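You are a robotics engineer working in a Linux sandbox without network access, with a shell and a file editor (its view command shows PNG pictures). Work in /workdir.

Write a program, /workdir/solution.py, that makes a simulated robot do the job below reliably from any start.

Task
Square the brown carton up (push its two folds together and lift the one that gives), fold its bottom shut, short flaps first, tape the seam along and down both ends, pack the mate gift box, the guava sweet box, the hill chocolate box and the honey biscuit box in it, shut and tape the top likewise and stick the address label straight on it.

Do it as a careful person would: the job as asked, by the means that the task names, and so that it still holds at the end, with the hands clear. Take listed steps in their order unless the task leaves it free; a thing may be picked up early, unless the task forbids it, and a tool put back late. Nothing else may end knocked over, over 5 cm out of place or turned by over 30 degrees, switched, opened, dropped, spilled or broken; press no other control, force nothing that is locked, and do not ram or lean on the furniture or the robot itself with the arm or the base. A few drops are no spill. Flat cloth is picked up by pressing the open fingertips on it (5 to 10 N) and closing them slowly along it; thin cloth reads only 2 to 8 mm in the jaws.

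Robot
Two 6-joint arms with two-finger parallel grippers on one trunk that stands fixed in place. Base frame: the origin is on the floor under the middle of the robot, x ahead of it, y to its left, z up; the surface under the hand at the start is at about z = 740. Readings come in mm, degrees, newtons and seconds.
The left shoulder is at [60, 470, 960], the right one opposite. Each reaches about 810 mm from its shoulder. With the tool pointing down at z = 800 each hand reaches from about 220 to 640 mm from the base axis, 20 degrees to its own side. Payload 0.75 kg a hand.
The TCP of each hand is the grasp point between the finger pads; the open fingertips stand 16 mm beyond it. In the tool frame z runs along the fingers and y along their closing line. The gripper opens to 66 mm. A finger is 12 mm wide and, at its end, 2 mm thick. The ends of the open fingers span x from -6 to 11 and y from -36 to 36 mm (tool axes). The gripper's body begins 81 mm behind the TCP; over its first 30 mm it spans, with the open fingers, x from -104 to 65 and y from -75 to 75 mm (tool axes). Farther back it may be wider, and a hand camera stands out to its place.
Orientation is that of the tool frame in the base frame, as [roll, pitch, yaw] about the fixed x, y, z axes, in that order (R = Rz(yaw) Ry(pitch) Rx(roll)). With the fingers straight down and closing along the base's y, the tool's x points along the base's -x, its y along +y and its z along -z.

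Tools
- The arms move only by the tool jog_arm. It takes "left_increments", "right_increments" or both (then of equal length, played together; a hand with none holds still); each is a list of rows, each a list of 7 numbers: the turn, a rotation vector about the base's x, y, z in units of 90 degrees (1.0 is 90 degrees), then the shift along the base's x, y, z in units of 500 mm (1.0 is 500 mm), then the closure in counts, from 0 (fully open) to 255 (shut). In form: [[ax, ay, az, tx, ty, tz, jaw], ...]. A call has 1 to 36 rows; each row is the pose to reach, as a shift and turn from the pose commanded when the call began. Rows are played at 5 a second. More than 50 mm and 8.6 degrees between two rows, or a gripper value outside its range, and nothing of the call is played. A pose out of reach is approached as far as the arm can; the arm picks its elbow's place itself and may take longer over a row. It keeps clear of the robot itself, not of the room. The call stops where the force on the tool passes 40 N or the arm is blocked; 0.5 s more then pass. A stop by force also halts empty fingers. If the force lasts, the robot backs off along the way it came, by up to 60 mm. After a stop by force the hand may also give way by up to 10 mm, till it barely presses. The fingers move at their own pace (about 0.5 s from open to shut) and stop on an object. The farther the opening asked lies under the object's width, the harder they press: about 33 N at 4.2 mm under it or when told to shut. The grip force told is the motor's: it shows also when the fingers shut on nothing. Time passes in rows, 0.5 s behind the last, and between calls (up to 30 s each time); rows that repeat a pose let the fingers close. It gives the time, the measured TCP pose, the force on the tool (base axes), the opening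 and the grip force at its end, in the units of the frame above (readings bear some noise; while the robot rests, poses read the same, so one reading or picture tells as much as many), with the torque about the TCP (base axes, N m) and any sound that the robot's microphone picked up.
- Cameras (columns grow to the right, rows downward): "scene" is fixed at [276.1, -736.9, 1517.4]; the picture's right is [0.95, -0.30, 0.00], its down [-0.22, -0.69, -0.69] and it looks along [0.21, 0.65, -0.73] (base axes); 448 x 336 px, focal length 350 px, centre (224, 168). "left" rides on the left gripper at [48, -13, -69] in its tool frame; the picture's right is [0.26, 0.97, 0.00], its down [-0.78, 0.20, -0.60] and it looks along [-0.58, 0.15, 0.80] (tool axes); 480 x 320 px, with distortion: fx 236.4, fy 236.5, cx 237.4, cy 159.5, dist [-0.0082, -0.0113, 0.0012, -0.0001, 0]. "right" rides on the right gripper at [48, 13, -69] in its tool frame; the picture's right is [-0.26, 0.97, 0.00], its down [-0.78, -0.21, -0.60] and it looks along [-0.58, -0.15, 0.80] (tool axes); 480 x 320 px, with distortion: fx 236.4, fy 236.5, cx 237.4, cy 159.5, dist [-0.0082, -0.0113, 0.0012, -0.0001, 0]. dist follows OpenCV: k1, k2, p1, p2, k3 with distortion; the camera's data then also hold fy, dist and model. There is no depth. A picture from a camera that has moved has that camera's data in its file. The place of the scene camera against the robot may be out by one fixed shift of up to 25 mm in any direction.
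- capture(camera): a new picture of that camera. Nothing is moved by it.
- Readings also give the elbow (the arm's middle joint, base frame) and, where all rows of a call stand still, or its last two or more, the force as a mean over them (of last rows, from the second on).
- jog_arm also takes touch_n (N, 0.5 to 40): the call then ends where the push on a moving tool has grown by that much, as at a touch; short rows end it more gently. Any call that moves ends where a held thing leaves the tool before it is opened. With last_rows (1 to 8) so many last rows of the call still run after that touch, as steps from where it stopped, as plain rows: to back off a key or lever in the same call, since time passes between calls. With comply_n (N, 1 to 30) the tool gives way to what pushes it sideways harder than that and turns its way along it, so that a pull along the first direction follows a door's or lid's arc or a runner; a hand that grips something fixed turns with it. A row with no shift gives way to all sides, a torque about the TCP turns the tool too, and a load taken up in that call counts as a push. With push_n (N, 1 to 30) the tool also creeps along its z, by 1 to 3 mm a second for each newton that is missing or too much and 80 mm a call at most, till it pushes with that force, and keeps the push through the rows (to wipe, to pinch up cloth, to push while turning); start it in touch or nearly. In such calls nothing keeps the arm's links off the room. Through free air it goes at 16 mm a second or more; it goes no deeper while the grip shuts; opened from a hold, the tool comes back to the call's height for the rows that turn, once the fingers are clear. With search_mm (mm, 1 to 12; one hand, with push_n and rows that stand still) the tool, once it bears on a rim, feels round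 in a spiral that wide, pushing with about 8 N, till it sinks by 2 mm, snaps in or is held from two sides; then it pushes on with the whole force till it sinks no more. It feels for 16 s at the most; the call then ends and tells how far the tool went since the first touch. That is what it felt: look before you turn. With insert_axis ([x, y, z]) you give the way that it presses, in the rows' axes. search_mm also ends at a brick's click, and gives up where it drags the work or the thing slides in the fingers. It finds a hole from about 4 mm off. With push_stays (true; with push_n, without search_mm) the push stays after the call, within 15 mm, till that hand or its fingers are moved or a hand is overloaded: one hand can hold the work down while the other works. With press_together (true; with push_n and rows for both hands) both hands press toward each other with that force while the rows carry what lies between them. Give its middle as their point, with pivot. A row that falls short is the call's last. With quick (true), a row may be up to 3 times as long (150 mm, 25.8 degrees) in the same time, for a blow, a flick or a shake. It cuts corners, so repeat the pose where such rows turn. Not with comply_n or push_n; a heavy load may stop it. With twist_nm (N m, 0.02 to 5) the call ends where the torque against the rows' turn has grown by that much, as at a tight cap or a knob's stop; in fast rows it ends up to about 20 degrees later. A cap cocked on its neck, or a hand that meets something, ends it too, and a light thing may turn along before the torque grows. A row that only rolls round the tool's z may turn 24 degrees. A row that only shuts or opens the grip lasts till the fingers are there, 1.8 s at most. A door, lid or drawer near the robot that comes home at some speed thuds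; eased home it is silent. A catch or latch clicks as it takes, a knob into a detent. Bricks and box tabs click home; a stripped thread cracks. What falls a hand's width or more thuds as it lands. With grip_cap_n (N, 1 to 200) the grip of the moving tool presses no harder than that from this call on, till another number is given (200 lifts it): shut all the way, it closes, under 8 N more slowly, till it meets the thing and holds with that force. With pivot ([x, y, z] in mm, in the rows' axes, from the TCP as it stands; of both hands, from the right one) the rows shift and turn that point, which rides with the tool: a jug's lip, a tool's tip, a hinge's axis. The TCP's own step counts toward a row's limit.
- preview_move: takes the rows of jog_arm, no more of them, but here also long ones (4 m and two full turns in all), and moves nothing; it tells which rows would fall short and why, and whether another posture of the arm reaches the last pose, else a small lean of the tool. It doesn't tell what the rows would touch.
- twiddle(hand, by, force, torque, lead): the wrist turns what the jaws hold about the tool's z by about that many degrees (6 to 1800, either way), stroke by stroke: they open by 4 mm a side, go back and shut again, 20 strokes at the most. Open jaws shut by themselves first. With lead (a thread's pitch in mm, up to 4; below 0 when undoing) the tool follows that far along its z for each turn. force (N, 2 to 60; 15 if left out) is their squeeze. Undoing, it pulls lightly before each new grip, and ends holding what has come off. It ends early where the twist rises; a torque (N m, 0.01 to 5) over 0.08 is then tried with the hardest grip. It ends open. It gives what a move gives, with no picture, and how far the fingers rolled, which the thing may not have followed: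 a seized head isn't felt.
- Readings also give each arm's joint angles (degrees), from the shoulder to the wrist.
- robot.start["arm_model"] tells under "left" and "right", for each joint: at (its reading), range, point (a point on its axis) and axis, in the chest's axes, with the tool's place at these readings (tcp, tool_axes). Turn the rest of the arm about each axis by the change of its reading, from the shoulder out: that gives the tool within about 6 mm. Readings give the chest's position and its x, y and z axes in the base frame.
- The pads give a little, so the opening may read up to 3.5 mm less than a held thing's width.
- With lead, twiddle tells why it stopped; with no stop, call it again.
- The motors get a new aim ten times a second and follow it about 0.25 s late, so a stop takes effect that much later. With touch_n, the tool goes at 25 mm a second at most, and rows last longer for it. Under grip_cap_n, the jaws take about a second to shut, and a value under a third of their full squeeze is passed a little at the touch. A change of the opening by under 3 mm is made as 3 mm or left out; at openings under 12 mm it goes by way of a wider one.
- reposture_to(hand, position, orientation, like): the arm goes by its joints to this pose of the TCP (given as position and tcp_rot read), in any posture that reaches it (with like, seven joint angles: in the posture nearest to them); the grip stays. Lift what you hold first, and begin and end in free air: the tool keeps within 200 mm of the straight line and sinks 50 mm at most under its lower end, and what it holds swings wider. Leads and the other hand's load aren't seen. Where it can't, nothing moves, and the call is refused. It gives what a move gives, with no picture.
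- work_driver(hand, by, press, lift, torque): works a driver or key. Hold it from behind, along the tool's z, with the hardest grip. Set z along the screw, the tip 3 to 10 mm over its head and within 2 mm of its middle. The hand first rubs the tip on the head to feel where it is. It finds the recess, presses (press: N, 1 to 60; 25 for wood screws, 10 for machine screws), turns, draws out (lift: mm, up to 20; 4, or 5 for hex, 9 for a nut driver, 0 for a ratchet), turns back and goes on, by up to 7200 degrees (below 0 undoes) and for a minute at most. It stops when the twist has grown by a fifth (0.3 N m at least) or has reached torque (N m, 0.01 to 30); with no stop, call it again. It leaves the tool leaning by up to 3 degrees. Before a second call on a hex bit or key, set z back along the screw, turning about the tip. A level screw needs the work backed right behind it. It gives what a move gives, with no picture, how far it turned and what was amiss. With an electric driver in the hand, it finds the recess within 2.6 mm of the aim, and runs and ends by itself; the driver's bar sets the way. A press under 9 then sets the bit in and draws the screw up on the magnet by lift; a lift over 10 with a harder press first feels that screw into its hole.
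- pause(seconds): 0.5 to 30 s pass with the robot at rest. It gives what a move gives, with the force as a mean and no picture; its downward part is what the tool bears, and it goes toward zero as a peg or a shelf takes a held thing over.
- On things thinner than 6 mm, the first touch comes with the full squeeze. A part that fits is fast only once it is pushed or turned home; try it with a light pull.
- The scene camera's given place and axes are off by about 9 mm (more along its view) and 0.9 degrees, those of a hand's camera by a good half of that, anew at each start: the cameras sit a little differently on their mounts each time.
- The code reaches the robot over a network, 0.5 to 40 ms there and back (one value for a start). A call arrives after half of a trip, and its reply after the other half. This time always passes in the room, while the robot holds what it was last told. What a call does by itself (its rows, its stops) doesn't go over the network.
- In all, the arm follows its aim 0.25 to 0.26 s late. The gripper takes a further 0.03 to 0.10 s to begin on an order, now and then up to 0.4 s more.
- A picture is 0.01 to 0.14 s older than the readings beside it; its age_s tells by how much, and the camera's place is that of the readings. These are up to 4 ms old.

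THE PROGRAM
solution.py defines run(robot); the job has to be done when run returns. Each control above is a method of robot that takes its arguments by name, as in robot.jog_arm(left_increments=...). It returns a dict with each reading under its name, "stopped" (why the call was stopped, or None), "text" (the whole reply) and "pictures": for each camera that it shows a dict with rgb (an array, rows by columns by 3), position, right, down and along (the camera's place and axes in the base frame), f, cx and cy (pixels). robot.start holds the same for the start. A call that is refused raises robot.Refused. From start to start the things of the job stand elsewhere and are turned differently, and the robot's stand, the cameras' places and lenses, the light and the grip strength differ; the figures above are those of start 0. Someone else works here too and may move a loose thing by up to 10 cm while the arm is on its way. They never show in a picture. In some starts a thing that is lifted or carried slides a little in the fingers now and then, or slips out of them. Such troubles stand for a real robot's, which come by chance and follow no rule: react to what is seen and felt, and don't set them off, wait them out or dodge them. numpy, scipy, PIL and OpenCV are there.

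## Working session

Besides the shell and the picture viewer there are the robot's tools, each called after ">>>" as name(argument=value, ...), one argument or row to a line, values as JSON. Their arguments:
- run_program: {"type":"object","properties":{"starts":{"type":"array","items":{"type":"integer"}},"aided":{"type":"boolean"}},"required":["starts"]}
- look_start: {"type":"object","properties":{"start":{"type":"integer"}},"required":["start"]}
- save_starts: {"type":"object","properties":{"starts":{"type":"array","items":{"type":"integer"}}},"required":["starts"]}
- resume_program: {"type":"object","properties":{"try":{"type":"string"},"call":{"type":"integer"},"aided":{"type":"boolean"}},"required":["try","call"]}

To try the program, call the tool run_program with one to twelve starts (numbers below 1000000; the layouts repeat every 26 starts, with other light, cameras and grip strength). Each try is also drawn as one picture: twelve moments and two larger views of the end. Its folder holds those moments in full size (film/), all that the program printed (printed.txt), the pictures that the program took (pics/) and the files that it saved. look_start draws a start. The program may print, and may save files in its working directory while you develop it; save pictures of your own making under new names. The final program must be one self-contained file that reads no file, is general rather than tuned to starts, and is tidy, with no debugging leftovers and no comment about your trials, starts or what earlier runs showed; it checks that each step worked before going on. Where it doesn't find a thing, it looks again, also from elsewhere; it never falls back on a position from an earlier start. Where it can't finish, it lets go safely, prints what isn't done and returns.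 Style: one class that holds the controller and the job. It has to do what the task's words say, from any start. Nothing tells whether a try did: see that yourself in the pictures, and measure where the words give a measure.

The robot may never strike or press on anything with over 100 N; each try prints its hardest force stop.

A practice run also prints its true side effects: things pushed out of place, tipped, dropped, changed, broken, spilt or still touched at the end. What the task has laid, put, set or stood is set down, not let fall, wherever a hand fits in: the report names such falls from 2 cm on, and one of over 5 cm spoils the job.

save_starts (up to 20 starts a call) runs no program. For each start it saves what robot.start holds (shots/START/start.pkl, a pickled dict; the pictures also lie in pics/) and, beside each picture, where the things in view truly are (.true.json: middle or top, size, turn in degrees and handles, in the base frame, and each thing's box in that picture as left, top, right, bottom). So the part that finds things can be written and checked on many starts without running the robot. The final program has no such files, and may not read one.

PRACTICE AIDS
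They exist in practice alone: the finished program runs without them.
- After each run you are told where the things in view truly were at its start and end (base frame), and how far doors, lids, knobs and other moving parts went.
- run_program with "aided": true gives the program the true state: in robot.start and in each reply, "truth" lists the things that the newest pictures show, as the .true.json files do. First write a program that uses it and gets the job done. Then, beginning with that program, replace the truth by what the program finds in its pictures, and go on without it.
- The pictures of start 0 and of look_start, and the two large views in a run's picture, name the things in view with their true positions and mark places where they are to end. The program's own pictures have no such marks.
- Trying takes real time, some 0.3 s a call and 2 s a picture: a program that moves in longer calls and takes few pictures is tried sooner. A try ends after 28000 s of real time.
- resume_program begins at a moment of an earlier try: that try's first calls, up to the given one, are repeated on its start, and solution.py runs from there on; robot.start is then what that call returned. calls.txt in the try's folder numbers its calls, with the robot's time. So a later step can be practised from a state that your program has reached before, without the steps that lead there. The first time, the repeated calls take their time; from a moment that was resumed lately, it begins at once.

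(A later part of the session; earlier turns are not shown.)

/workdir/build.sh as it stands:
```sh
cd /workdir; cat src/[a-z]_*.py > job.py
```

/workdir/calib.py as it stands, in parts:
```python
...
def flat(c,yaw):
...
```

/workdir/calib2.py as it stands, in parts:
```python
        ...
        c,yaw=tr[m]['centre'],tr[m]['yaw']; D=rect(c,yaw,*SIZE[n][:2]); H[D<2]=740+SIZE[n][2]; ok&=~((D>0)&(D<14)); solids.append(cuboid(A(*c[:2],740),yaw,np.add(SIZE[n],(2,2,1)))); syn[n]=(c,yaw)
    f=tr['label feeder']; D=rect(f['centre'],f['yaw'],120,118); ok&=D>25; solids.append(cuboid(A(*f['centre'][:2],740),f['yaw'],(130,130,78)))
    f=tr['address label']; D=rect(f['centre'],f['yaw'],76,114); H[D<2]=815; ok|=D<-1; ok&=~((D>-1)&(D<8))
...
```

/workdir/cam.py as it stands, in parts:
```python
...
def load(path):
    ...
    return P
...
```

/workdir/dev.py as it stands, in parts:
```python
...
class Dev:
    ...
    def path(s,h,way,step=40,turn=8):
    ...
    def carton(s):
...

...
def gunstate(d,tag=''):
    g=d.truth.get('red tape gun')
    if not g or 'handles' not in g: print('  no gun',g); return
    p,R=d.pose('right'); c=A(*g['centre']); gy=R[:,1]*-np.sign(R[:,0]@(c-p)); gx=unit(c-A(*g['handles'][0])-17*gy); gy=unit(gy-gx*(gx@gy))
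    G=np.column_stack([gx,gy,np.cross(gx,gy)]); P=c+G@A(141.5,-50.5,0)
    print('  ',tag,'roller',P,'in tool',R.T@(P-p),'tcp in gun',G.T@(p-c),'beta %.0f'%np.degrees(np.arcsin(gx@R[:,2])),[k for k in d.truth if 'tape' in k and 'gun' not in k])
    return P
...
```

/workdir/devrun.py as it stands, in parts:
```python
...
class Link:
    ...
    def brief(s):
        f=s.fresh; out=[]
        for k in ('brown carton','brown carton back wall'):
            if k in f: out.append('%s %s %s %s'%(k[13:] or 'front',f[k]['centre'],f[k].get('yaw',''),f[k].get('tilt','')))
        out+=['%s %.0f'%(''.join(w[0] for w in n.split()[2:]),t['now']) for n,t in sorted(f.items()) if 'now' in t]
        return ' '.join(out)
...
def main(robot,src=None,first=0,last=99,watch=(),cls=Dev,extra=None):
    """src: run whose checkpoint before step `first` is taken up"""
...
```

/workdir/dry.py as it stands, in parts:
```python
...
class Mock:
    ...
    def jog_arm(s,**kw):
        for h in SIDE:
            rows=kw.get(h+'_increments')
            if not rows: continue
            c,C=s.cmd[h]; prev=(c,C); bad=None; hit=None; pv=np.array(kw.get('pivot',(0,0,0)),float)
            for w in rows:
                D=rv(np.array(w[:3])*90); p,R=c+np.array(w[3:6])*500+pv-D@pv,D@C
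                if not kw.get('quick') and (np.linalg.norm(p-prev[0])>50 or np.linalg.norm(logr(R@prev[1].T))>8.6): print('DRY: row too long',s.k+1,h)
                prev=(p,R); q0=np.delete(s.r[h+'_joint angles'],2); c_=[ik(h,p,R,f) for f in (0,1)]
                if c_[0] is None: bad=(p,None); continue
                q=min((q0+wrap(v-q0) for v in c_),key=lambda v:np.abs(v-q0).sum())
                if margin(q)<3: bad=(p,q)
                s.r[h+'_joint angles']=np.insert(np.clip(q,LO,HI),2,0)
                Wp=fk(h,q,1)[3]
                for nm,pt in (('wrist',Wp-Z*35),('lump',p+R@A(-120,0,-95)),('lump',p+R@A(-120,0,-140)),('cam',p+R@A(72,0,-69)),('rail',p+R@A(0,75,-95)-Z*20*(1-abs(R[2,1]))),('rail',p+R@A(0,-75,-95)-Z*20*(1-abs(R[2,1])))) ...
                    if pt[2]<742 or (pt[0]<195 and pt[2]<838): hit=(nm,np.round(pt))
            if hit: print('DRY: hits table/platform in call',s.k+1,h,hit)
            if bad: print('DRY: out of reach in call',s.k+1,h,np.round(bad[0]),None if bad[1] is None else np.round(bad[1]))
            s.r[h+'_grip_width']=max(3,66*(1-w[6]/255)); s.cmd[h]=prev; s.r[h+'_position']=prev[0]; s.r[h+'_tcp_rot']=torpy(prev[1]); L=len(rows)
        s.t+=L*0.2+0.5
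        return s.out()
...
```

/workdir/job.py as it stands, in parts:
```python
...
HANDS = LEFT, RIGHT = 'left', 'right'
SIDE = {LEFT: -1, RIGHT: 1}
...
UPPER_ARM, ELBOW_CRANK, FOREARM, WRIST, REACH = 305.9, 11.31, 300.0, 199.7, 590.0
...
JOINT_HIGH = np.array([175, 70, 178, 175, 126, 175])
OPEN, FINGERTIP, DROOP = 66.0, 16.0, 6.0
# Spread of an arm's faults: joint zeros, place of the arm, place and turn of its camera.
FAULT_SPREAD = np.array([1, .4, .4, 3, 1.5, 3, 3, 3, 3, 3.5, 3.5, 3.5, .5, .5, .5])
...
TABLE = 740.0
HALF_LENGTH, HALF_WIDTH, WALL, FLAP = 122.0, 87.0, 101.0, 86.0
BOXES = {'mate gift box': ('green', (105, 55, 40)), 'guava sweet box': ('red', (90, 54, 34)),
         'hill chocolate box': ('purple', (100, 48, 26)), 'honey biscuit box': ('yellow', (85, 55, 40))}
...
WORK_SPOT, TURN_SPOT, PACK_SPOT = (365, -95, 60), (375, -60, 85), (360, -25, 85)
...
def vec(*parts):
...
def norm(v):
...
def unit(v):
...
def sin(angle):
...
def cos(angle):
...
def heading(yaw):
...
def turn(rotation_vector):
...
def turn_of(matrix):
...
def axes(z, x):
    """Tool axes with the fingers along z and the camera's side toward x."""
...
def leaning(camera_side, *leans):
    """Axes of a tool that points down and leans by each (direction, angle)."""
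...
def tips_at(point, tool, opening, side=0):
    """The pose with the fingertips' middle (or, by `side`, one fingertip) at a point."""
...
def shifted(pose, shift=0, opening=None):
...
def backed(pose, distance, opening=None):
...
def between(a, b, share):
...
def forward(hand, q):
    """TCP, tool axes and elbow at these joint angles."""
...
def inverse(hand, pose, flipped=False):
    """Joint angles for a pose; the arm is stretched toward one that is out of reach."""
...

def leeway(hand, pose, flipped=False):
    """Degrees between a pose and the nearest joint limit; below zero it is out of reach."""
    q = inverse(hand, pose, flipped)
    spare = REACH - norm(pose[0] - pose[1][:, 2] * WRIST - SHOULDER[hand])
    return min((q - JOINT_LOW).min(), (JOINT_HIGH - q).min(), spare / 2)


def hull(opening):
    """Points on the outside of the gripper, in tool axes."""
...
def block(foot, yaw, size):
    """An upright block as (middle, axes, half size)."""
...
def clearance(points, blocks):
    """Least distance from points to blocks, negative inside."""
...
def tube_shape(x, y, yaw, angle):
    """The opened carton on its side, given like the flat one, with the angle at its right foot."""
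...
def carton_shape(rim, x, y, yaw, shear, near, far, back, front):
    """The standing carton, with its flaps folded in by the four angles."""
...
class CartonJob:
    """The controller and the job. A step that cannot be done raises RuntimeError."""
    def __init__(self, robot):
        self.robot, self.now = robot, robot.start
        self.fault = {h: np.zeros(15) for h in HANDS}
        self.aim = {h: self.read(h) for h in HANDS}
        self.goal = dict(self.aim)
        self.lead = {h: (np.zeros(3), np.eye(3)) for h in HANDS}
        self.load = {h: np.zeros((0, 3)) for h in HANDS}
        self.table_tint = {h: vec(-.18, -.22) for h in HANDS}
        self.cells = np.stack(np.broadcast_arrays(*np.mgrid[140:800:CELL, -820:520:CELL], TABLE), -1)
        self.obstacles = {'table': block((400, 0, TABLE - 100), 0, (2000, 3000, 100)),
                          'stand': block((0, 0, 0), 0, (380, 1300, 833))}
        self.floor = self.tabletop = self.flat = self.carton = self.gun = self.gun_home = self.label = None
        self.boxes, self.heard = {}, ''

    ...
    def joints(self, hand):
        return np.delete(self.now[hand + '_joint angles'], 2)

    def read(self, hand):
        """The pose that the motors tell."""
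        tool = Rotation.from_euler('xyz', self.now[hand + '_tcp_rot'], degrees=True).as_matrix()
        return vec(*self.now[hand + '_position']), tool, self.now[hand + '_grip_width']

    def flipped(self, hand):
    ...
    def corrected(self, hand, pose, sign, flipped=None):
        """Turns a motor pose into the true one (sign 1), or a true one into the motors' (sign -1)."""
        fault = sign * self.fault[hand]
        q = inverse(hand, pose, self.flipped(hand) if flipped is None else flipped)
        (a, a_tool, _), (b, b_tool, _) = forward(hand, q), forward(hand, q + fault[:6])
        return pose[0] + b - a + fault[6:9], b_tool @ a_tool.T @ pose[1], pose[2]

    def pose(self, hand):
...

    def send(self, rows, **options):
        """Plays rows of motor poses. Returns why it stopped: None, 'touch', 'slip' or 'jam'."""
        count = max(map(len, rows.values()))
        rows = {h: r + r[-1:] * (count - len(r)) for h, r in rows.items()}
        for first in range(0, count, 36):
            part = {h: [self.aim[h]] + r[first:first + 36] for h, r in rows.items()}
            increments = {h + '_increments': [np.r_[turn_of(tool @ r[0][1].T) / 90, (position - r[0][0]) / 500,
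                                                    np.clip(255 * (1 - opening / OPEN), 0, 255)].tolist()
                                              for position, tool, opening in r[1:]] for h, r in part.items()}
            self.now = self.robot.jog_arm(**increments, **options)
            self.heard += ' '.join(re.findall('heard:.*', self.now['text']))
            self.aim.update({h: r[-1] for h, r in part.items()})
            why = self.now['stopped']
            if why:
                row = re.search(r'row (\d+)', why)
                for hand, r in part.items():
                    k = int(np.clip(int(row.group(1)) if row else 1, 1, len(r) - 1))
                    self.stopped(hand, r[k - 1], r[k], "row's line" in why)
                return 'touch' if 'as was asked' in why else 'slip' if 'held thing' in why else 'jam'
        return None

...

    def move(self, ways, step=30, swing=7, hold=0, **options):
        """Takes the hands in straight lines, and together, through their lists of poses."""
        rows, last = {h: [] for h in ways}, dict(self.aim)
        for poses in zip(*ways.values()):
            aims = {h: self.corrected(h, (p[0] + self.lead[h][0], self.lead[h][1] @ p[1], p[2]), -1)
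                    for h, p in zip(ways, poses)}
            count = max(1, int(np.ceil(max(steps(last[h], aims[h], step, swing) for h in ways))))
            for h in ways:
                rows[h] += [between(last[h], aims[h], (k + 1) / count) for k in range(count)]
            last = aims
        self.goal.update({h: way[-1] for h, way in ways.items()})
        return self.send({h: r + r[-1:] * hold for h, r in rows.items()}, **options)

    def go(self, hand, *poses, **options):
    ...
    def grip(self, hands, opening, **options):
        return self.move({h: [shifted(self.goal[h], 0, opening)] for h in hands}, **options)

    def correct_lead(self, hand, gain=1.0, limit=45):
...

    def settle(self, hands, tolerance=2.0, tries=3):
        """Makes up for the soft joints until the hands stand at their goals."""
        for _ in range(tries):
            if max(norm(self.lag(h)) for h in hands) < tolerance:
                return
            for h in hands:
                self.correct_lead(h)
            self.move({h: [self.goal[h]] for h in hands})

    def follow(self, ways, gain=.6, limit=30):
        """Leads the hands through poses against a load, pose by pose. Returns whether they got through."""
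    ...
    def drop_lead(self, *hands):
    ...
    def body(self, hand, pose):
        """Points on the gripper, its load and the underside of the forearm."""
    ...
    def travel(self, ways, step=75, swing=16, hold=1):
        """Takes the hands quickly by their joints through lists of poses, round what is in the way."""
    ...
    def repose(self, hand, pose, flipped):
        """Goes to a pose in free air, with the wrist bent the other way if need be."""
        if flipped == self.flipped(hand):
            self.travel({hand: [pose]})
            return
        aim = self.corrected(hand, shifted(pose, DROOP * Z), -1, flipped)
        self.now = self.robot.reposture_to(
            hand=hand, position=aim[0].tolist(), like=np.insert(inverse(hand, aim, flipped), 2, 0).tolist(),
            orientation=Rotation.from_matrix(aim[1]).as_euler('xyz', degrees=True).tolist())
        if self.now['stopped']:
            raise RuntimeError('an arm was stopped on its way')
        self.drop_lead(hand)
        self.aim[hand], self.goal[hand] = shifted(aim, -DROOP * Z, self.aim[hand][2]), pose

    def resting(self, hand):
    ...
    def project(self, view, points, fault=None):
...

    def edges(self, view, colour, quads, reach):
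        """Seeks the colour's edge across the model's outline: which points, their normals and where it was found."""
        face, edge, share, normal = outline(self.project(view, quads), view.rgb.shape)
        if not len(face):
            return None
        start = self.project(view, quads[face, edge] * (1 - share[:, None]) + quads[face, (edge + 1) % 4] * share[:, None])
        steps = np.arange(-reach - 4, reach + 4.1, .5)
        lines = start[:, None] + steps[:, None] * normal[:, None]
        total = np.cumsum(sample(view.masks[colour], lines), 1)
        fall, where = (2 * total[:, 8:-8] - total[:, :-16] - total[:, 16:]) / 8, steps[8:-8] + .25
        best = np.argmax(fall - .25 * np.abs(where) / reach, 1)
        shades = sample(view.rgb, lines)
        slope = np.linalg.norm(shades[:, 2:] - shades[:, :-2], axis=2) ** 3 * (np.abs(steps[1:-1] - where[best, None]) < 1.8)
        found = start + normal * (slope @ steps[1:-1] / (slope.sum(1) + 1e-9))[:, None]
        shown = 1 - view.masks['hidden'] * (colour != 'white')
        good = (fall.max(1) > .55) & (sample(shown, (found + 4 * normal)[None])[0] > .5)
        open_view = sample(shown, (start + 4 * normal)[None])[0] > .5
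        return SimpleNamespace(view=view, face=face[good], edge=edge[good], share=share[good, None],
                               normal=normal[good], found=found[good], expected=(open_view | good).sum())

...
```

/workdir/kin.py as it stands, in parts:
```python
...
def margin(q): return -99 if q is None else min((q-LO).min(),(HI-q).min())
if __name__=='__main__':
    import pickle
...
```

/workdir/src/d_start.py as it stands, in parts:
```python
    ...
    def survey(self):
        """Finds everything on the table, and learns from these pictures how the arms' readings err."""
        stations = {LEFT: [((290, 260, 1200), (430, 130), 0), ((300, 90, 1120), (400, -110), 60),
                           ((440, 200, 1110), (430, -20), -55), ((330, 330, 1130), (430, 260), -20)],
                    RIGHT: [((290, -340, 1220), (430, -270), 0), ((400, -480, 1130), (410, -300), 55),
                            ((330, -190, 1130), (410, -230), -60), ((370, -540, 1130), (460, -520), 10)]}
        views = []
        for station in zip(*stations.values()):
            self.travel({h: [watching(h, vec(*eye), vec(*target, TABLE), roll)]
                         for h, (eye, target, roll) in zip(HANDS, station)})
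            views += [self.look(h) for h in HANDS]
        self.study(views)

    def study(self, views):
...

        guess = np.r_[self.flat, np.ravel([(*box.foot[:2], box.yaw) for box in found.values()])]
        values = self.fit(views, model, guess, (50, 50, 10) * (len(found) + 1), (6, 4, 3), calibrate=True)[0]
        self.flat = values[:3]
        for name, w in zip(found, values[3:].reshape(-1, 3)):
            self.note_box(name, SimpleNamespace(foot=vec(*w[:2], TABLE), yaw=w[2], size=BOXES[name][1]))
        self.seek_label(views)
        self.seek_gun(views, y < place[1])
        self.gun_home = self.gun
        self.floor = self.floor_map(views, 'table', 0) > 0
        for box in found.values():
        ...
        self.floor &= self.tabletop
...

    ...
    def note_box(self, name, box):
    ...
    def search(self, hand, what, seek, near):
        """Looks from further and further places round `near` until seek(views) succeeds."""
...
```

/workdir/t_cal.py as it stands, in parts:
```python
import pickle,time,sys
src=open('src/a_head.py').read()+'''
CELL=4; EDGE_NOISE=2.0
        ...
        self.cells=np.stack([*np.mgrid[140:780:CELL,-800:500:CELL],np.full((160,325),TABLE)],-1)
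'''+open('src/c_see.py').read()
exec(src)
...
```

```bash
cd /workdir; python3 - <<'E'
import re
a=open('src/a_head.py').read()
a=a.replace("OPEN, FINGERTIP, DROOP = 66.0, 16.0, 6.0\n","OPEN, FINGERTIP = 66.0, 16.0\nSTICTION = np.array([.2, .15, .4, .12, .12, .2])\n")
a=a.replace('''def leeway(hand, pose''','''def nudged(hand, pose, q, change):
    """A pose after a small change of its joint angles `q`."""
    (a, a_tool, _), (b, b_tool, _) = forward(hand, q), forward(hand, q + change)
    return pose[0] + b - a, b_tool @ a_tool.T @ pose[1], pose[2]


def sag(q):
    """How far the joints give under the arm's own weight."""
    return vec(0, sin(q[1] + ELBOW_CRANK) + .43 * sin(q[1] + q[2]), .62 * sin(q[1] + q[2]), 0, 0, 0)


def leeway(hand, pose''')
open('src/a_head.py','w').write(a)
b=open('src/b_move.py').read()
b=b.replace('''        self.aim = {h: self.read(h) for h in HANDS}
        self.goal = dict(self.aim)
        self.lead = {h: (np.zeros(3), np.eye(3)) for h in HANDS}
''','''        self.goal, self.lead, self.aim, self.command, self.drift = {}, {}, {}, {}, {}
        for hand in HANDS:
            self.take_up(hand, nudged(hand, self.read(hand), self.joints(hand), -sag(self.joints(hand))))
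''')
b=b.replace('''        q = inverse(hand, pose, self.flipped(hand) if flipped is None else flipped)
        (a, a_tool, _), (b, b_tool, _) = forward(hand, q), forward(hand, q + fault[:6])
        return pose[0] + b - a + fault[6:9], b_tool @ a_tool.T @ pose[1], pose[2]
''','''        q = inverse(hand, pose, self.flipped(hand) if flipped is None else flipped)
        return shifted(nudged(hand, pose, q, fault[:6]), fault[6:9])
''')
i,j=b.index("    def send(self"),b.index("    def move(self")
b=b[:i]+'''    def take_up(self, hand, command):
        """Starts afresh from the pose that the robot holds as its command."""
        q = inverse(hand, command, self.flipped(hand))
        self.command[hand], self.aim[hand] = command, nudged(hand, command, q, sag(q))
        self.goal[hand], self.drift[hand] = self.corrected(hand, self.aim[hand], 1), (q + sag(q), np.zeros(6))
        self.drop_lead(hand)

    def commanded(self, hand, aim):
        """The pose to command so that the joints, which sag and stick, come to a motor pose."""
        q, (last, drift) = inverse(hand, aim, self.flipped(hand)), self.drift[hand]
        drift = np.clip(drift + (q - last) / .15, -1, 1)
        self.aim[hand], self.drift[hand] = aim, (q, drift)
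        return nudged(hand, aim, q, (STICTION + vec(0, sag(q)[1] / 2, 0, 0, 0, 0)) * drift - sag(q))

    def send(self, rows, **options):
        """Plays rows of motor poses. Returns why it stopped: None, 'touch', 'slip' or 'jam'."""
        commands, pace = {h: [self.command[h]] for h in rows}, 3 if 'quick' in options else 1
        for k in range(max(map(len, rows.values()))):
            pairs = {h: (commands[h][-1], self.commanded(h, r[min(k, len(r) - 1)])) for h, r in rows.items()}
            count = 1 + int(max(steps(*pair, 49 * pace, 8.4 * pace) for pair in pairs.values()))
            for h, pair in pairs.items():
                commands[h] += [between(*pair, (n + 1) / count) for n in range(count)]
        for first in range(0, max(map(len, commands.values())) - 1, 36):
            part = {h: r[first:first + 37] for h, r in commands.items()}
            increments = {h + '_increments': [np.r_[turn_of(tool @ r[0][1].T) / 90, (position - r[0][0]) / 500,
                                                    np.clip(255 * (1 - opening / OPEN), 0, 255)].tolist()
                                              for position, tool, opening in r[1:]] for h, r in part.items()}
            self.now = self.robot.jog_arm(**increments, **options)
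            self.heard += ' '.join(re.findall('heard:.*', self.now['text']))
            self.command.update({h: r[-1] for h, r in part.items()})
            why = self.now['stopped']
            if why:
                row = re.search(r'row (\\d+)', why)
                for hand, r in part.items():
                    k = int(np.clip(int(row.group(1)) if row else 1, 1, len(r) - 1))
                    read, way = self.read(hand), r[k][0] - r[k - 1][0]
                    on_line = r[k - 1][0] + way * ((read[0] - r[k - 1][0]) @ way) / max(way @ way, 1e-6), r[k][1]
                    self.take_up(hand, (*(on_line if "row's line" in why else read[:2]), r[k][2]))
                return 'touch' if 'as was asked' in why else 'slip' if 'held thing' in why else 'jam'
        return None

'''+b[j:]
b=b.replace('''        return self.move({h: [shifted(self.goal[h], 0, opening)] for h in hands}, **options)
''','''        self.goal.update({h: shifted(self.goal[h], 0, opening) for h in hands})
        return self.send({h: [shifted(self.aim[h], 0, opening)] for h in hands}, **options)
''')
b=b.replace("def settle(self, hands, tolerance=2.0, tries=3):","def settle(self, hands, tolerance=2.5, tries=2):")
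b=b.replace("aim = self.corrected(hand, shifted(pose, DROOP * Z), -1, flipped)","aim = shifted(self.corrected(hand, pose, -1, flipped), 0, self.aim[hand][2])")
b=b.replace('''        self.drop_lead(hand)
        self.aim[hand], self.goal[hand] = shifted(aim, -DROOP * Z, self.aim[hand][2]), pose
''','''        self.take_up(hand, aim)
''')
b=b.replace("        self.floor = self.tabletop = self.flat = self.carton = self.gun = self.gun_home = self.label = None","        self.floor = self.tabletop = self.flat = self.tube = self.carton = self.gun = self.gun_grip = self.label = None")
open('src/b_move.py','w').write(b)
d=open('src/d_start.py').read()
d=d.replace("        self.gun_home = self.gun\n","")
open('src/d_start.py','w').write(d)
c=open('src/c_see.py').read()
c=c.replace('''    def edges(self, view''','''    def cover(self, views, shape, guess, strides):
        """Shifts a model of card until its silhouettes cover the card in the views."""
        charts = [cv2.resize(2 * v.masks['card'] - 1 + v.masks['hidden'], None, fx=.25, fy=.25, interpolation=cv2.INTER_AREA)
                  for v in views]

        def score(values):
            total = 0
            for view, chart in zip(views, charts):
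                silhouette = np.zeros(chart.shape, np.uint8)
                for corners in np.clip(self.project(view, shape(values)) * 2, -8000, 8000).astype(np.int32):
                    cv2.fillConvexPoly(silhouette, corners, 1, shift=3)
                total += (chart * silhouette).sum()
            return total

        best = vec(*guess)
        for scale in (4, 4, 4, 2, 2, 1, 1):
            for stride in np.diag(strides)[np.nonzero(strides)] * scale:
                best = max((best, best + stride, best - stride), key=score)
        return best

    def edges(self, view''')
open('src/c_see.py','w').write(c)
E
cat > src/e_open.py <<'E'
    # Opening the carton

    def overview(self):
        self.travel({h: [self.resting(h)] for h in HANDS})
        return [self.look(h) for h in HANDS]

    def find_card(self, views, shape, guess, strides, spread):
        """Fits a model of the carton; looks again from higher up if the views do not bear it out."""
        for rise in (0, 70, 120):
            if rise:
                self.travel({h: [shifted(self.resting(h), vec(-.3, -SIDE[h] * .5, 1) * rise)] for h in HANDS})
                views = [self.look(h) for h in HANDS]
            start = self.cover(views, lambda v: shape(*v), guess, strides)
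            values, _, agree = self.fit(views, lambda v: [('card', shape(*v))], start, spread, (10, 6, 4))
            if agree > .55:
                return values
        raise RuntimeError('the carton is not to be seen as it should be')

    def see_flat(self, views):
        self.flat = self.find_card(views, flat_shape, self.flat, (8, 8, 2), (30, 30, 10))

    def see_tube(self, views):
        self.tube = self.find_card(views, tube_shape, self.tube, (8, 8, 2, 4), (30, 30, 10, 20))
        corners = tube_shape(*self.tube).reshape(-1, 3)
        self.obstacles['carton'] = block((*corners.mean(0)[:2], TABLE), self.tube[2],
                                         (np.ptp(corners @ heading(self.tube[2])), 275, np.ptp(corners[:, 2])))

    def at_fold(self, hand, point, yaw, opening=OPEN, lean=35):
        """A hand that leans away from the flat carton, with its lower fingertip at a point."""
        out = heading(yaw) * SIDE[hand]
        return tips_at(point, leaning(-heading(yaw + 90), (out, lean)), opening, -SIDE[hand])

    def flat_cost(self, x, y, yaw):
        """How ill a place of the flat carton suits the work on it; under 30 will do."""
        fold, u, w = vec(x, y, TABLE + 5), heading(yaw), heading(yaw + 90)
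        rim = np.array([fold + u * a + w * b for a in range(0, 421, 30) for b in (-138, -70, 0, 70, 138)])
        blocks = self.blocks('table', 'carton')
        hands = (LEFT, self.at_fold(LEFT, fold - 10 * u, yaw, 0, 30)), (RIGHT, self.at_fold(RIGHT, fold + 424 * u, yaw))
        gaps = [clearance(rim, blocks) - 14] + [clearance(self.body(h, pose), blocks) - 4 for h, pose in hands]
        return abs(x - 405) + max(0, 20 - y) * .7 + abs(yaw + 90) * 2.5 - 5 * sum(min(0, gap) for gap in gaps)

    def place_flat(self):
        """Drags the flat carton to where both hands reach its folds."""
        for attempt in range(4):
            cost = self.flat_cost(*self.flat)
            spot = min(itertools.product(range(381, 430, 8), range(-30, 61, 10), [-90]), key=lambda s: self.flat_cost(*s))
            if cost < self.flat_cost(*spot) + 18 + 6 * attempt:
                return
            start, end = (tips_at(vec(x, y, TABLE + 9) + 205 * heading(yaw), leaning(-heading(yaw + 90)), OPEN)
                          for x, y, yaw in (self.flat, spot))
            self.travel({LEFT: [self.resting(LEFT)], RIGHT: [shifted(start, 70 * Z)]})
            before = self.flat
            self.see_flat([self.look(h) for h in HANDS])
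            if norm(self.flat - before) < 25:
                self.go(RIGHT, shifted(start, -17 * Z), step=20)
                self.go(RIGHT, shifted(end, -17 * Z + 7 * unit(end[0] - start[0])), step=16, swing=4, hold=1)
                self.go(RIGHT, shifted(self.pose(RIGHT), 50 * Z, OPEN))
                self.flat = vec(*spot)
                self.see_flat(self.overview())

    def pinch_folds(self):
        """Sets a fingertip of each hand against a fold. Returns the right one's place, or None if the carton has moved."""
        fold, yaw = vec(*self.flat[:2], TABLE), self.flat[2]
        u = heading(yaw)
        tips = {LEFT: fold - 10 * u, RIGHT: fold + 424 * u}
        self.travel({h: [self.at_fold(h, tips[h] + 75 * Z, yaw)] for h in HANDS})
        before = self.flat
        self.see_flat([self.look(h) for h in HANDS])
        if norm(self.flat - before) > 9:
            return None
        tips = {h: tip + vec(*(self.flat - before)[:2], 0) for h, tip in tips.items()}
        self.move({h: [self.at_fold(h, tips[h] + up * Z, yaw) for up in (22, -10)] for h in HANDS}, step=20, hold=1)
        for hand, lift in (LEFT, 0), (RIGHT, 7):
            tips[hand][2] = self.tips(hand, -SIDE[hand])[2] + lift
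        if max(tip[2] for tip in tips.values()) > TABLE + 20:
            raise RuntimeError('a fingertip does not get down to the table')
        self.move({h: [self.at_fold(h, tips[h], yaw)] for h in HANDS})
        self.settle([RIGHT], 1.5, 3)
        for push in (38, 10, 8, 8):
            self.go(RIGHT, shifted(self.goal[RIGHT], -push * u), step=10)
            if self.lag(RIGHT) @ -u > 15:
                return self.tips(RIGHT, -1)
        raise RuntimeError('the folds are not to be felt')

    def swing_wall(self, foot, *arc, **options):
        """Leads the right fingertip round the carton's right foot, through (angle, radius, push)."""
        u = heading(self.flat[2])
        self.go(RIGHT, *(self.at_fold(RIGHT, foot + radius * (u * cos(angle) + Z * sin(angle)) - push * u, self.flat[2])
                         for angle, radius, push in arc), **options)

    def overfold(self, foot):
        """Takes the walls well past upright, so that they spring back to nearly square."""
        self.swing_wall(foot, *((a, 157, 0) for a in (105, 115, 125, 135, 135)), step=15)
        self.swing_wall(foot, *((a, 164, 0) for a in (122, 108, 95)), (90, 215, 0), (72, 270, 0), step=20)

    def square_up(self):
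        """Pushes the two folds together and lifts the right one."""
        for _ in range(6):
            self.place_flat()
            fold = self.pinch_folds()
            if fold is None:
                continue
            u = heading(self.flat[2])
            foot = fold - 170 * u - 2 * Z
            self.swing_wall(foot, (1, 170, 20), (9, 170, 20), (14, 166, 15), (21, 166, 11), step=8)
            stop = self.tips(LEFT, 1) + 2 * u + 2 * Z
            self.go(LEFT, *(self.at_fold(LEFT, stop, self.flat[2], OPEN * k / 5, 30 + k) for k in range(4, -1, -1)))
            self.swing_wall(foot, *((a, 167, 8) for a in (32, 43, 54, 65, 76, 86)), step=16)
            self.go(LEFT, shifted(self.goal[LEFT], 60 * Z - 35 * u), shifted(self.goal[LEFT], 190 * Z - 150 * u), step=40)
            self.overfold(foot + 20 * u)
            self.tube = vec(*(self.flat[:2] + 45 * u[:2]), self.flat[2], 70)
            self.obstacles['carton'] = block((*(foot - 60 * u)[:2], TABLE), self.flat[2], (320, 275, 172))
            self.see_tube(self.overview())
            if self.tube[3] > 55:
                return
            del self.obstacles['carton']
            if self.tube[3] > 12:
                break
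            self.flat = self.tube[:3]
        raise RuntimeError('the carton does not open')

    def hanging(self, hinge, yaw, tip, opening=0):
        """The right hand on the long flap by which the opened carton is tipped upright."""
        axis, side, out = (turn(Z * yaw) @ turn(Y * tip)).T
        way = axis * cos(20) + side * sin(20)
        return hinge - 64 * axis - 10 * side, axes(way, np.cross(way, out)), opening

    def stand_up(self):
        """Takes the opened carton by its upper bottom flap and stands it bottom up."""
        for _ in range(3):
            x, y, yaw, angle = self.tube
            u, yaw = heading(yaw), yaw + 90
            wall = 2 * HALF_WIDTH * (u * cos(angle) + Z * sin(angle))
            hinge = vec(x, y, TABLE + 3) + HALF_LENGTH * u + wall - WALL / 2 * heading(yaw)
            self.travel({RIGHT: [backed(self.hanging(hinge + up * Z, yaw, 12, OPEN), 52) for up in (110, -12)]}, step=60)
            self.go(RIGHT, self.hanging(hinge - 6 * Z, yaw, 7, OPEN), step=20)
            self.go(RIGHT, self.hanging(hinge - 2 * Z, yaw, 4), hold=4)
            if self.holds(RIGHT, 4, 2.2):
                break
            self.go(RIGHT, *(backed(self.hanging(hinge + up * Z, yaw, 12, OPEN), 52) for up in (-12, 110)))
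            self.see_tube(self.overview())
        else:
            raise RuntimeError('the flap is not to be gripped')
        to_middle = HALF_WIDTH * vec(-sin(angle), cos(angle), 0)
        start, end = vec(440, -135, 990) + to_middle, vec(*WORK_SPOT[:2], 975)
        way = [self.hanging(vec(x, hinge[1] + (-135 - hinge[1]) * tip / 90, z), yaw * (1 - tip / 90), tip)
               for x, z, tip in ((hinge[0] - 5, 960, 10), (365, 1000, 35), (400, 1000, 65), (440, 990, 90))]
        for share in np.linspace(.125, 1, 8):
            yaw = (WORK_SPOT[2] - 180) * share
            way.append(self.hanging(start + (end - start) * share - turn(Z * yaw) @ to_middle, yaw, 90))
        self.go(RIGHT, *way, shifted(way[-1], -30 * Z), step=24, swing=7.5, hold=3)
        self.settle([RIGHT], tries=1)
        self.go(RIGHT, shifted(way[-1], -51 * Z), step=8, hold=1)
        self.grip([RIGHT], 40)
        self.go(RIGHT, backed(self.goal[RIGHT], 70))
        self.note_carton(TABLE + 2 * FLAP + WALL - 86, (*WORK_SPOT, angle - 90, 0, 0, 0, 0))
        self.see_carton(self.overview())

E
cat > src/f_flaps.py <<'E'
    # The flaps

    def note_carton(self, rim, values):
        """`values` are those of carton_shape: place, shear and the flaps' angles."""
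        self.carton = SimpleNamespace(rim=rim, place=vec(*values[:3]), shear=values[3], flaps=vec(*values[4:]))
        size = 2 * HALF_WIDTH + 6, 2 * HALF_LENGTH + 6 + 2 * HALF_WIDTH * abs(sin(values[3])), rim - TABLE + FLAP * cos(min(values[4:]))
        self.obstacles['carton'] = block((*values[:2], TABLE), values[2], size)

    def see_carton(self, views, play=8):
        c = self.carton
        self.note_carton(c.rim, self.find_card(views, lambda *v: carton_shape(c.rim, *v), (*c.place, c.shear, *c.flaps),
                                               (8, 8, 2, 0, 0, 0, 0, 0), (30, 30, 10, 8) + (play,) * 4))

    def frame(self, place=None):
        """The middle of the carton's rim, and its axes along and across."""
        x, y, yaw = self.carton.place if place is None else place
        return vec(x, y, self.carton.rim), heading(yaw + 90), heading(yaw)

    def on_flap(self, hinge, out, angle, radius, tool, opening):
        """The outer fingertip on a flap that is folded in by an angle."""
        point = hinge + radius * (Z * cos(angle) - out * sin(angle)) + 2 * (out * cos(angle) + Z * sin(angle))
        return tips_at(point, tool, opening, np.sign(tool[:, 1] @ out))

    def on_short_flap(self, hand, angle, opening, place=None, shear=0, lean=10):
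        """The left hand works the near short flap and the right hand the far one."""
        middle, along, across = self.frame(place)
        end, across = -SIDE[hand], turn(Z * shear) @ across
        out = end * np.cross(Z, across)
        tool = leaning(end * across, (end * across, lean), (out, min(angle / 2, 150 - angle, 45)))
        hinge = middle + end * HALF_LENGTH * along - 4 * Z - 12 * across
        return self.on_flap(hinge, out, angle, 66 - min(angle, 100) / 10, tool, opening)

    def fold_short_flaps(self, depth):
        """Squares the carton by its short flaps and folds them in; the right hand stays on the far one."""
        for _ in range(3):
            c = self.carton
            pinch = {h: next(p for p in (self.on_short_flap(h, 0, 4, None, c.shear, lean) for lean in range(10, 41, 3))
                             if leeway(h, backed(p, 45)) > 3) for h in HANDS}
            self.travel({h: [backed(pinch[h], 48, OPEN)] for h in HANDS})
            self.move({h: [shifted(pinch[h], 0, OPEN)] for h in HANDS}, step=20)
            self.grip(HANDS, 0)
            if all(self.holds(h, 4, 2.2) for h in HANDS):
                break
            self.move({h: [shifted(pinch[h], 0, OPEN), backed(pinch[h], 48, OPEN)] for h in HANDS})
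            self.see_carton(self.overview())
        else:
            raise RuntimeError('the short flaps are not to be gripped')
        self.move({h: [shifted(self.on_short_flap(h, 0, 4, c.place + (WORK_SPOT - c.place) * k, c.shear + (2 - c.shear) * k), 0, 0)
                       for k in (.25, .5, .75, 1)] for h in HANDS}, step=15, swing=4, hold=1)
        self.note_carton(c.rim, (*WORK_SPOT, 0, 0, 0, 0, 0))
        wipe = (8, 12), (16, 18), (24, 24), (34, 30), (46, 36), (60, 40), (75, 36), (90, 32), *((a, 30) for a in np.arange(depth, 95, -12)[::-1])
        if not self.follow({h: [self.on_short_flap(h, *w) for w in wipe] for h in HANDS}):
            raise RuntimeError('the short flaps do not fold')
        self.drop_lead(LEFT)
        self.move({LEFT: [shifted(self.on_short_flap(LEFT, 80, 30), up * Z) for up in (0, 40, 90)],
                   RIGHT: [self.on_short_flap(RIGHT, 97, opening) for opening in (20, 10, 0)]})

    def at_corner(self, roll, opening, up=0, beyond=0, inward=0):
        """The left jaws round the near end of the back flap, the inner finger on the short flap below it."""
        middle, along, across = self.frame()
        rolled = turn(np.cross(across, Z) * roll)
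        tool = rolled @ turn(np.cross(along, across) * 12) @ leaning(-Z, (along, 52))
        point = (middle + (HALF_LENGTH + beyond) * along + (HALF_WIDTH - 3 - inward) * across
                 + (up - 2 + (18 - beyond / 2) * sin(roll)) * Z)
        return point - tool @ vec(16.4, -np.sign(tool[:, 1] @ rolled @ across) * opening / 2, FINGERTIP - 32), tool, opening

    def on_front_flap(self, angle):
        middle, along, across = self.frame()
        tool = leaning(-across, (-across, 28))
        off = Z * sin(angle) - across * cos(angle)
        hinge = middle - 25 * along - HALF_WIDTH * across
        return tips_at(hinge + 62 * (Z * cos(angle) + across * sin(angle)) + (2 + 6 * abs(off @ tool[:, 0])) * off, tool, 30)

    def on_back_flap(self, angle):
        middle, along, across = self.frame()
        tool = leaning(-along, (along, 38), (across, 25 * min(1, (90 - angle) / 50)))
        return self.on_flap(middle + 52 * along + HALF_WIDTH * across, across, angle, 60, tool, OPEN)

    def fold_long_flaps(self):
        """Traps the short flaps under the long ones; the left hand stays astride the seam."""
        self.travel({LEFT: [self.at_corner(10, OPEN, 100, 60, 25)]})
        self.go(LEFT, *(self.at_corner(10, *a) for a in ((OPEN, 50, 15, 25), (OPEN, 35, 0, 25), (50, -8, 0, 18))), step=18)
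        for roll, opening in (20, 20), (42, 16), (64, 14):
            self.go(LEFT, self.at_corner(roll, opening, -8, 0, 3), step=15, swing=5)
        self.drop_lead(RIGHT)
        self.go(RIGHT, backed(self.goal[RIGHT], 40), shifted(backed(self.goal[RIGHT], 90), 60 * Z))
        self.travel({RIGHT: [shifted(self.on_front_flap(-22), 70 * Z)]}, hold=0)
        self.go(RIGHT, self.on_front_flap(-18), self.on_front_flap(0))
        if not self.follow({RIGHT: [self.on_front_flap(a) for a in (18, 36, 54, 72, 88)]}, gain=.5):
            raise RuntimeError('the front flap does not fold')
        self.go(LEFT, *(self.at_corner(*a) for a in ((50, 30, 0, 0, 8), (45, 44, 0, 70, 14), (30, 44, 70, 90))), step=22)
        self.travel({LEFT: [backed(self.on_back_flap(15), 60)]}, hold=0)
        self.go(LEFT, self.on_back_flap(15), self.on_back_flap(32), step=22)
        if not self.follow({LEFT: [self.on_back_flap(a) for a in (48, 64, 78, 90)]}, gain=.5):
            raise RuntimeError('the back flap does not fold')
        self.drop_lead(*HANDS)
        self.go(LEFT, shifted(self.on_back_flap(90), -18 * Z))
        self.go(RIGHT, shifted(self.goal[RIGHT], 70 * Z))
        self.note_carton(self.carton.rim, (*self.carton.place, 0, 90, 90, 90, 90))

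E
cat > src/z_tail.py <<'E'
    # The whole job

    def steps(self):
        return [('find the things', self.survey), ('make room', self.make_room), ('place', self.place_flat),
                ('square the carton up', self.square_up), ('stand it up', self.stand_up),
                ('fold the short bottom flaps', lambda: self.fold_short_flaps(102)), ('fold the long bottom flaps', self.fold_long_flaps)]

    def run(self):
        for name, step in self.steps():
            step()


def run(robot):
    CartonJob(robot).run()
E
cat > mock.py <<'E'
"""kinematic dry run of job.py: python3 mock.py START..."""
import sys,pickle,json,traceback,time
sys.path.insert(0,'/workdir')
from job import *
import job
np.set_printoptions(precision=0,suppress=True,linewidth=200)
def where(): return '>'.join('%s:%d'%(f.name,f.lineno) for f in traceback.extract_stack() if f.filename.endswith('job.py') and f.name not in('go','move','grip','send','run','<lambda>','<genexpr>'))[-70:]
def truth(s):
    T={}
    for k in (s,):
        for c in ['scene','left','right']:
            for t in json.load(open(f'/workdir/shots/{k}/pics/000_{c}.true.json'))['things']: T[t['name']]=t
    return T
class Rob:
    class Refused(Exception): pass
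    def __init__(s,n):
        s.start=pickle.load(open(f'/workdir/shots/{n}/start.pkl','rb')); s.r={k:v for k,v in s.start.items() if k!='pictures'}; s.t=0; s.calls=0; s.pics=0; s.j=None; s.seen=set()
        s.cmd={h:(vec(*s.r[h+'_position'])+Z*8,np.diag([-1.,1,-1]),66) for h in HANDS}
    def warn(s,kind,*a):
        w=where()
        if (w,kind) not in s.seen: s.seen.add((w,kind)); print('  ',w,kind,*a)
    def put(s,h,pose,q):
        p=nudged(h,pose,q,sag(q)); s.cmd[h]=pose
        s.r[h+'_position']=p[0]; s.r[h+'_tcp_rot']=Rotation.from_matrix(p[1]).as_euler('xyz',degrees=True); s.r[h+'_grip_width']=pose[2]; s.r[h+'_joint angles']=np.insert(q,2,0)
    def out(s): s.calls+=1; return dict(s.r,stopped=None,text='heard: snap',time_s=s.t)
    def jog_arm(s,**kw):
        c0=dict(s.cmd); hs=[h for h in HANDS if h+'_increments' in kw]; n=len(kw[hs[0]+'_increments']); worst={}
        for k in range(n):
            for h in hs:
                w=np.array(kw[h+'_increments'][k]); pose=(c0[h][0]+w[3:6]*500,turn(w[:3]*90)@c0[h][1],66*(1-w[6]/255)); f=3 if kw.get('quick') else 1
                assert steps(s.cmd[h],pose,50*f,8.6*f)<=1,'row too long'
                q0=np.delete(s.r[h+'_joint angles'],2); fl=min((False,True),key=lambda f:np.abs(inverse(h,pose,f)-q0).sum()); q=inverse(h,pose,fl)
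                def note(kind,v,*a):
                    if v<0 and v<worst.get(kind,(0,))[0]: worst[kind]=(round(v),)+a
                note(h+' reach',leeway(h,pose,fl)-1.5,pose[0],q); note(h+' jump',60-np.abs(q-q0).max(),q0,q)
                s.put(h,pose,q); P=s.j.body(h,pose)
                for name,b in s.j.obstacles.items():
                    if name=='table': note(h+' table',clearance(P[8:],[b])+3,pose[0])
                    elif name!='carton' or kw.get('quick'): note(h+' '+name,clearance(P,[b])+(0 if name!='carton' else 6),pose[0])
            A,B=(hull(s.cmd[h][2])@s.cmd[h][1].T+s.cmd[h][0] for h in HANDS)
            note('hands',np.linalg.norm(A[:,None]-B,axis=2).min()-45)
        for k,v in worst.items(): s.warn(k,*v)
        s.t+=n*.2+.5; return s.out()
    def reposture_to(s,hand,position,orientation,like):
        pose=(vec(*position),Rotation.from_euler('xyz',orientation,degrees=True).as_matrix(),s.cmd[hand][2]); q=np.delete(like,2)
        if leeway(hand,pose,q[4]<0)<2: s.warn('repost reach',q)
        s.put(hand,pose,q); s.t+=4; return s.out()
    def pause(s,seconds): s.t+=seconds; return s.out()
class Dry(CartonJob):
    def look(self,hand): self.robot.pics+=1; return SimpleNamespace(hand=hand)
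    def holds(self,*a): return True
    def lag(self,hand): return -heading(self.flat[2])*20 if 'pinch_folds' in where() and 'settle' not in where() else np.zeros(3)
    def tips(self,hand,side=0):
        p=super().tips(hand,side)
        if 'pinch_folds' in where(): p[2]=max(p[2],TABLE); p=p+heading(self.flat[2])*18*(hand==RIGHT and p[2]>744)
        return p
    def cover(self,views,shape,guess,strides): return vec(*guess)
    def fit(self,views,model,guess,spread,*a,**k): return vec(*guess),np.zeros(len(guess)),1
    def seek_box(self,name,views,region=True): return self.boxes.get(name)
    def seek_gun(self,*a): return True
    def seek_label(self,*a): return True
    def study(self,views):
        T=self.T
        if 'brown carton' in T: c=T['brown carton']; self.flat=vec(*(vec(*c['centre'])-122*heading(c['yaw']))[:2],c['yaw'])
        else: c=T['brown carton back wall']; self.flat=vec(*(vec(*c['centre'])-292*heading(-90))[:2],-90)
        for n,(col,size) in BOXES.items():
            t=T.get(n,dict(centre=(400,290,0),yaw=0)); self.note_box(n,SimpleNamespace(foot=vec(*t['centre'][:2],TABLE),yaw=t['yaw'],size=size))
        t=T.get('label feeder',dict(centre=(self.flat[0]+230,self.flat[1]+110,0),yaw=-90)); yaw=t['yaw']+90; self.label=vec(*(vec(*t['centre'])-26*heading(yaw))[:2],yaw)
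        self.obstacles['feeder']=block(vec(*self.label[:2],TABLE)+14*heading(yaw),yaw,(144,122,77))
        t=T.get('red tape gun',dict(centre=(460,self.flat[1]-540,0),yaw=15)); self.gun=vec(*t['centre'][:2],t['yaw']); self.obstacles['gun']=block((*self.gun[:2],TABLE),self.gun[2],(307,125,58))
        x,y=self.cells[...,0],self.cells[...,1]; self.floor=self.tabletop=(x>215)&(x<760)&(y<480)
if __name__=='__main__':
  for n in map(int,sys.argv[1:]):
    r=Rob(n); j=Dry(r); r.j=j; j.T=truth(n); print('start',n); out=[]
    try:
        for name,step in j.steps():
            t,c=r.t,time.process_time(); step(); out.append('%s %.0f+%.0f'%(name.split()[0]+name.split()[-1][:3],r.t-t,time.process_time()-c))
    except Exception as e: print('  FAILED',name,repr(e),where() or traceback.format_exc()[-400:] if not isinstance(e,RuntimeError) else '')
    print('   t %.0f calls %d pics %d'%(r.t,r.calls,r.pics),'; '.join(out))
E
sh build.sh; python3 mock.py 13 0
```

```text
start 13
   make_room:860>park:844>take_box:813 left hill chocolate box -12 [491. 169. 768.]
   make_room:860>park:844>take_box:813 left mate gift box -17 [363. 135. 780.]
   square_up:964>pinch_folds:936 right gun -13 [ 388. -348.  760.]
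   square_up:964>pinch_folds:941 right gun -5 [ 384. -347.  782.]
   fold_long_flaps:1108 right reach -11 [ 474. -189. 1056.] [ 20.  49.  24.  46. 122. -17.]
   fold_long_flaps:1111>follow:394 hands 0
   fold_long_flaps:1115 hands -13
   fold_long_flaps:1116>follow:394 hands -24
   fold_long_flaps:1119 hands -31
   fold_long_flaps:1120 hands -17
   t 123 calls 81 pics 20 findthi 8+0; makeroo 21+0; placepla 8+0; squareup 22+0; standup 20+0; foldfla 15+0; foldfla 28+0
start 0
   make_room:860>park:844>take_box:813 left guava sweet box -16 [326. 166. 772.]
   make_room:860>park:844>take_box:813 left hill chocolate box -12 [484.  93. 768.]
   make_room:860>park:844>take_box:813 left mate gift box -15 [330.  23. 781.]
   make_room:860>park:847 left table -1 [270. 302. 774.]
   make_room:860>park:848>put_box:832 left table -1 [270. 302. 774.]
   fold_long_flaps:1108 right reach -13 [ 474. -189. 1059.] [ 20.  50.  22.  47. 123. -15.]
   fold_long_flaps:1111>follow:394 hands -2
   fold_long_flaps:1115 hands -13
   fold_long_flaps:1116>follow:394 hands -21
   fold_long_flaps:1119 hands -28
   fold_long_flaps:1120 hands -15
   t 131 calls 89 pics 21 findthi 8+0; makeroo 30+0; placepla 8+0; squareup 22+0; standup 20+0; foldfla 15+0; foldfla 28+0
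```

```bash
cd /workdir; python3 - <<'E'
s=open('mock.py').read()
s=s.replace("class Rob:",'''from scipy.spatial import cKDTree
def _box(x,y,d): return np.array(list(itertools.product(*[np.linspace(a,b,2+int((b-a)/9)) for a,b in (x,y,d)])))
_fix=np.vstack([_box((-22,22),(-75,75),(97,121)),_box((-120,-22),(-25,25),(111,156)),_box((45,70),(-30,30),(80,125)),_box((-30,30),(-30,30),(121,240))])
def dense(pose):
    F=[(x*(6+.325*d),sd*(pose[2]/2+y*(2+.46*d)),d) for d in range(0,80,8) for x in (-1,0,1) for y in (0,1) for sd in (-1,1)]
    return (np.vstack([F,_fix])*(1,1,-1)+Z*16)@pose[1].T+pose[0]
def hands(a,b): return cKDTree(dense(a)).query(dense(b))[0].min()
class Rob:''')
i=s.index("            A,B=(hull"); j=s.index("        for k,v in worst")
s=s[:i]+"            if norm(s.cmd[LEFT][0]-s.cmd[RIGHT][0])<400: note('hands',hands(s.cmd[LEFT],s.cmd[RIGHT])-20)\n"+s[j:]
s=s.replace("elif name!='carton' or kw.get('quick'):","elif 'take_box' in where() and 'box' in name: pass\n                    elif name!='carton' or kw.get('quick'):")
open('mock.py','w').write(s)
E
python3 mock.py 13; cat > /tmp/t1.py <<'E'
import sys; sys.path.insert(0,'/workdir')
from mock import *
r=Rob(13); j=Dry(r); r.j=j
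for rim in (927,844):
  for spot in ((365,-95,60),(355,-85,60),(350,-90,70),(350,-90,50)):
    j.note_carton(rim,(*spot,0,0,0,0,0)); m,l,n=j.frame()
    print(rim,spot,'short',[round(min(leeway(h,p) for p in [backed(j.on_short_flap(h,0,4),48)]+[j.on_short_flap(h,a,30) for a in (0,45,90,102)])) for h in HANDS],
      'corner',[round(leeway(LEFT,j.at_corner(*a))) for a in ((10,66,100,60,25),(10,50,-8,0,18),(64,14,-8,0,3),(45,44,0,70,14),(30,44,70,90))],
      'stand',[round(clearance(dense(j.at_corner(*a)),j.blocks('carton'))) for a in ((10,50,-8,0,18),(64,14,-8,0,3),(45,44,0,70,14))],
      'front',[round(leeway(RIGHT,j.on_front_flap(a))) for a in (-18,45,90)],'back',[round(leeway(LEFT,j.on_back_flap(a))) for a in (15,48,90)])
E
python3 /tmp/t1.py
```

```text
start 13
   square_up:964>pinch_folds:936 right gun -13 [ 388. -348.  760.]
   square_up:964>pinch_folds:941 right gun -5 [ 384. -347.  782.]
   fold_long_flaps:1108 right reach -11 [ 474. -189. 1056.] [ 20.  49.  24.  46. 122. -17.]
   fold_long_flaps:1116>follow:394 hands -9
   fold_long_flaps:1119 hands -7
   t 123 calls 81 pics 20 findthi 8+0; makeroo 21+0; placepla 8+0; squareup 22+0; standup 20+0; foldfla 15+0; foldfla 28+0
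927 (365, -95, 60) short [-3, 22] corner [67, 54, 38, 50, 63] stand [76, 66, 66] front [58, 70, 63] back [34, 44, 36]
927 (355, -85, 60) short [3, 23] corner [65, 56, 40, 52, 61] stand [76, 66, 66] front [58, 70, 63] back [34, 45, 40]
927 (350, -90, 70) short [-3, 16] corner [66, 52, 33, 44, 56] stand [76, 66, 66] front [60, 69, 63] back [56, 49, 28]
927 (350, -90, 50) short [4, 35] corner [62, 57, 44, 57, 55] stand [76, 66, 67] front [55, 66, 66] back [10, 22, 44]
844 (365, -95, 60) short [15, 25] corner [59, 43, 28, 39, 57] stand [22, 1, -10] front [48, 61, 55] back [33, 44, 31]
844 (355, -85, 60) short [21, 26] corner [57, 44, 30, 41, 55] stand [17, -7, -11] front [48, 61, 55] back [35, 46, 34]
844 (350, -90, 70) short [15, 20] corner [59, 41, 24, 34, 51] stand [1, -13, -13] front [51, 62, 54] back [50, 43, 28]
844 (350, -90, 50) short [22, 33] corner [53, 45, 34, 45, 48] stand [33, 8, -6] front [45, 58, 57] back [0, 18, 37]
```

```bash
cd /workdir; python3 - <<'E'
s=open('src/f_flaps.py').read()
s=s.replace("self.go(RIGHT, backed(self.goal[RIGHT], 40), shifted(backed(self.goal[RIGHT], 90), 60 * Z))","self.go(RIGHT, backed(self.goal[RIGHT], 45), shifted(backed(self.goal[RIGHT], 60), 45 * Z))")
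s=s.replace("tool = leaning(-across, (-across, 28))","tool = leaning(-across, (-across, 28), (-along, 8))").replace("hinge = middle - 25 * along","hinge = middle - 30 * along")
s=s.replace("((50, 30, 0, 0, 8), (45, 44, 0, 70, 14), (30, 44, 70, 90))","((50, 30, 0, 0, 8), (42, 44, 12, 50, 14), (30, 44, 70, 80))")
s=s.replace("leaning(-Z, (along, 52))","leaning(-Z, (along, 50))")
open('src/f_flaps.py','w').write(s)
E
sed -i 's/(45,44,0,70,14)/(42,44,12,50,14)/g' /tmp/t1.py; sh build.sh; python3 /tmp/t1.py | sed -n '1p;5p'; python3 mock.py 13; cat > solution.py <<'E'
import sys; sys.path.insert(0,'/workdir')
from devrun import *
def run(robot): main(robot,last=4,watch=('swing_wall','square_up:\d+$','stand_up:\d+$'))
E
```

```text
927 (365, -95, 60) short [-3, 22] corner [69, 54, 37, 51, 65] stand [79, 67, 85] front [60, 68, 61] back [34, 44, 36]
844 (365, -95, 60) short [15, 25] corner [60, 43, 28, 41, 57] stand [23, 2, 10] front [51, 61, 53] back [33, 44, 31]
start 13
   square_up:964>pinch_folds:936 right gun -13 [ 388. -348.  760.]
   square_up:964>pinch_folds:941 right gun -5 [ 384. -347.  782.]
   fold_long_flaps:1116>follow:394 hands 0
   t 122 calls 81 pics 20 findthi 8+0; makeroo 21+0; placepla 8+0; squareup 22+0; standup 20+0; foldfla 15+0; foldfla 28+0
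```

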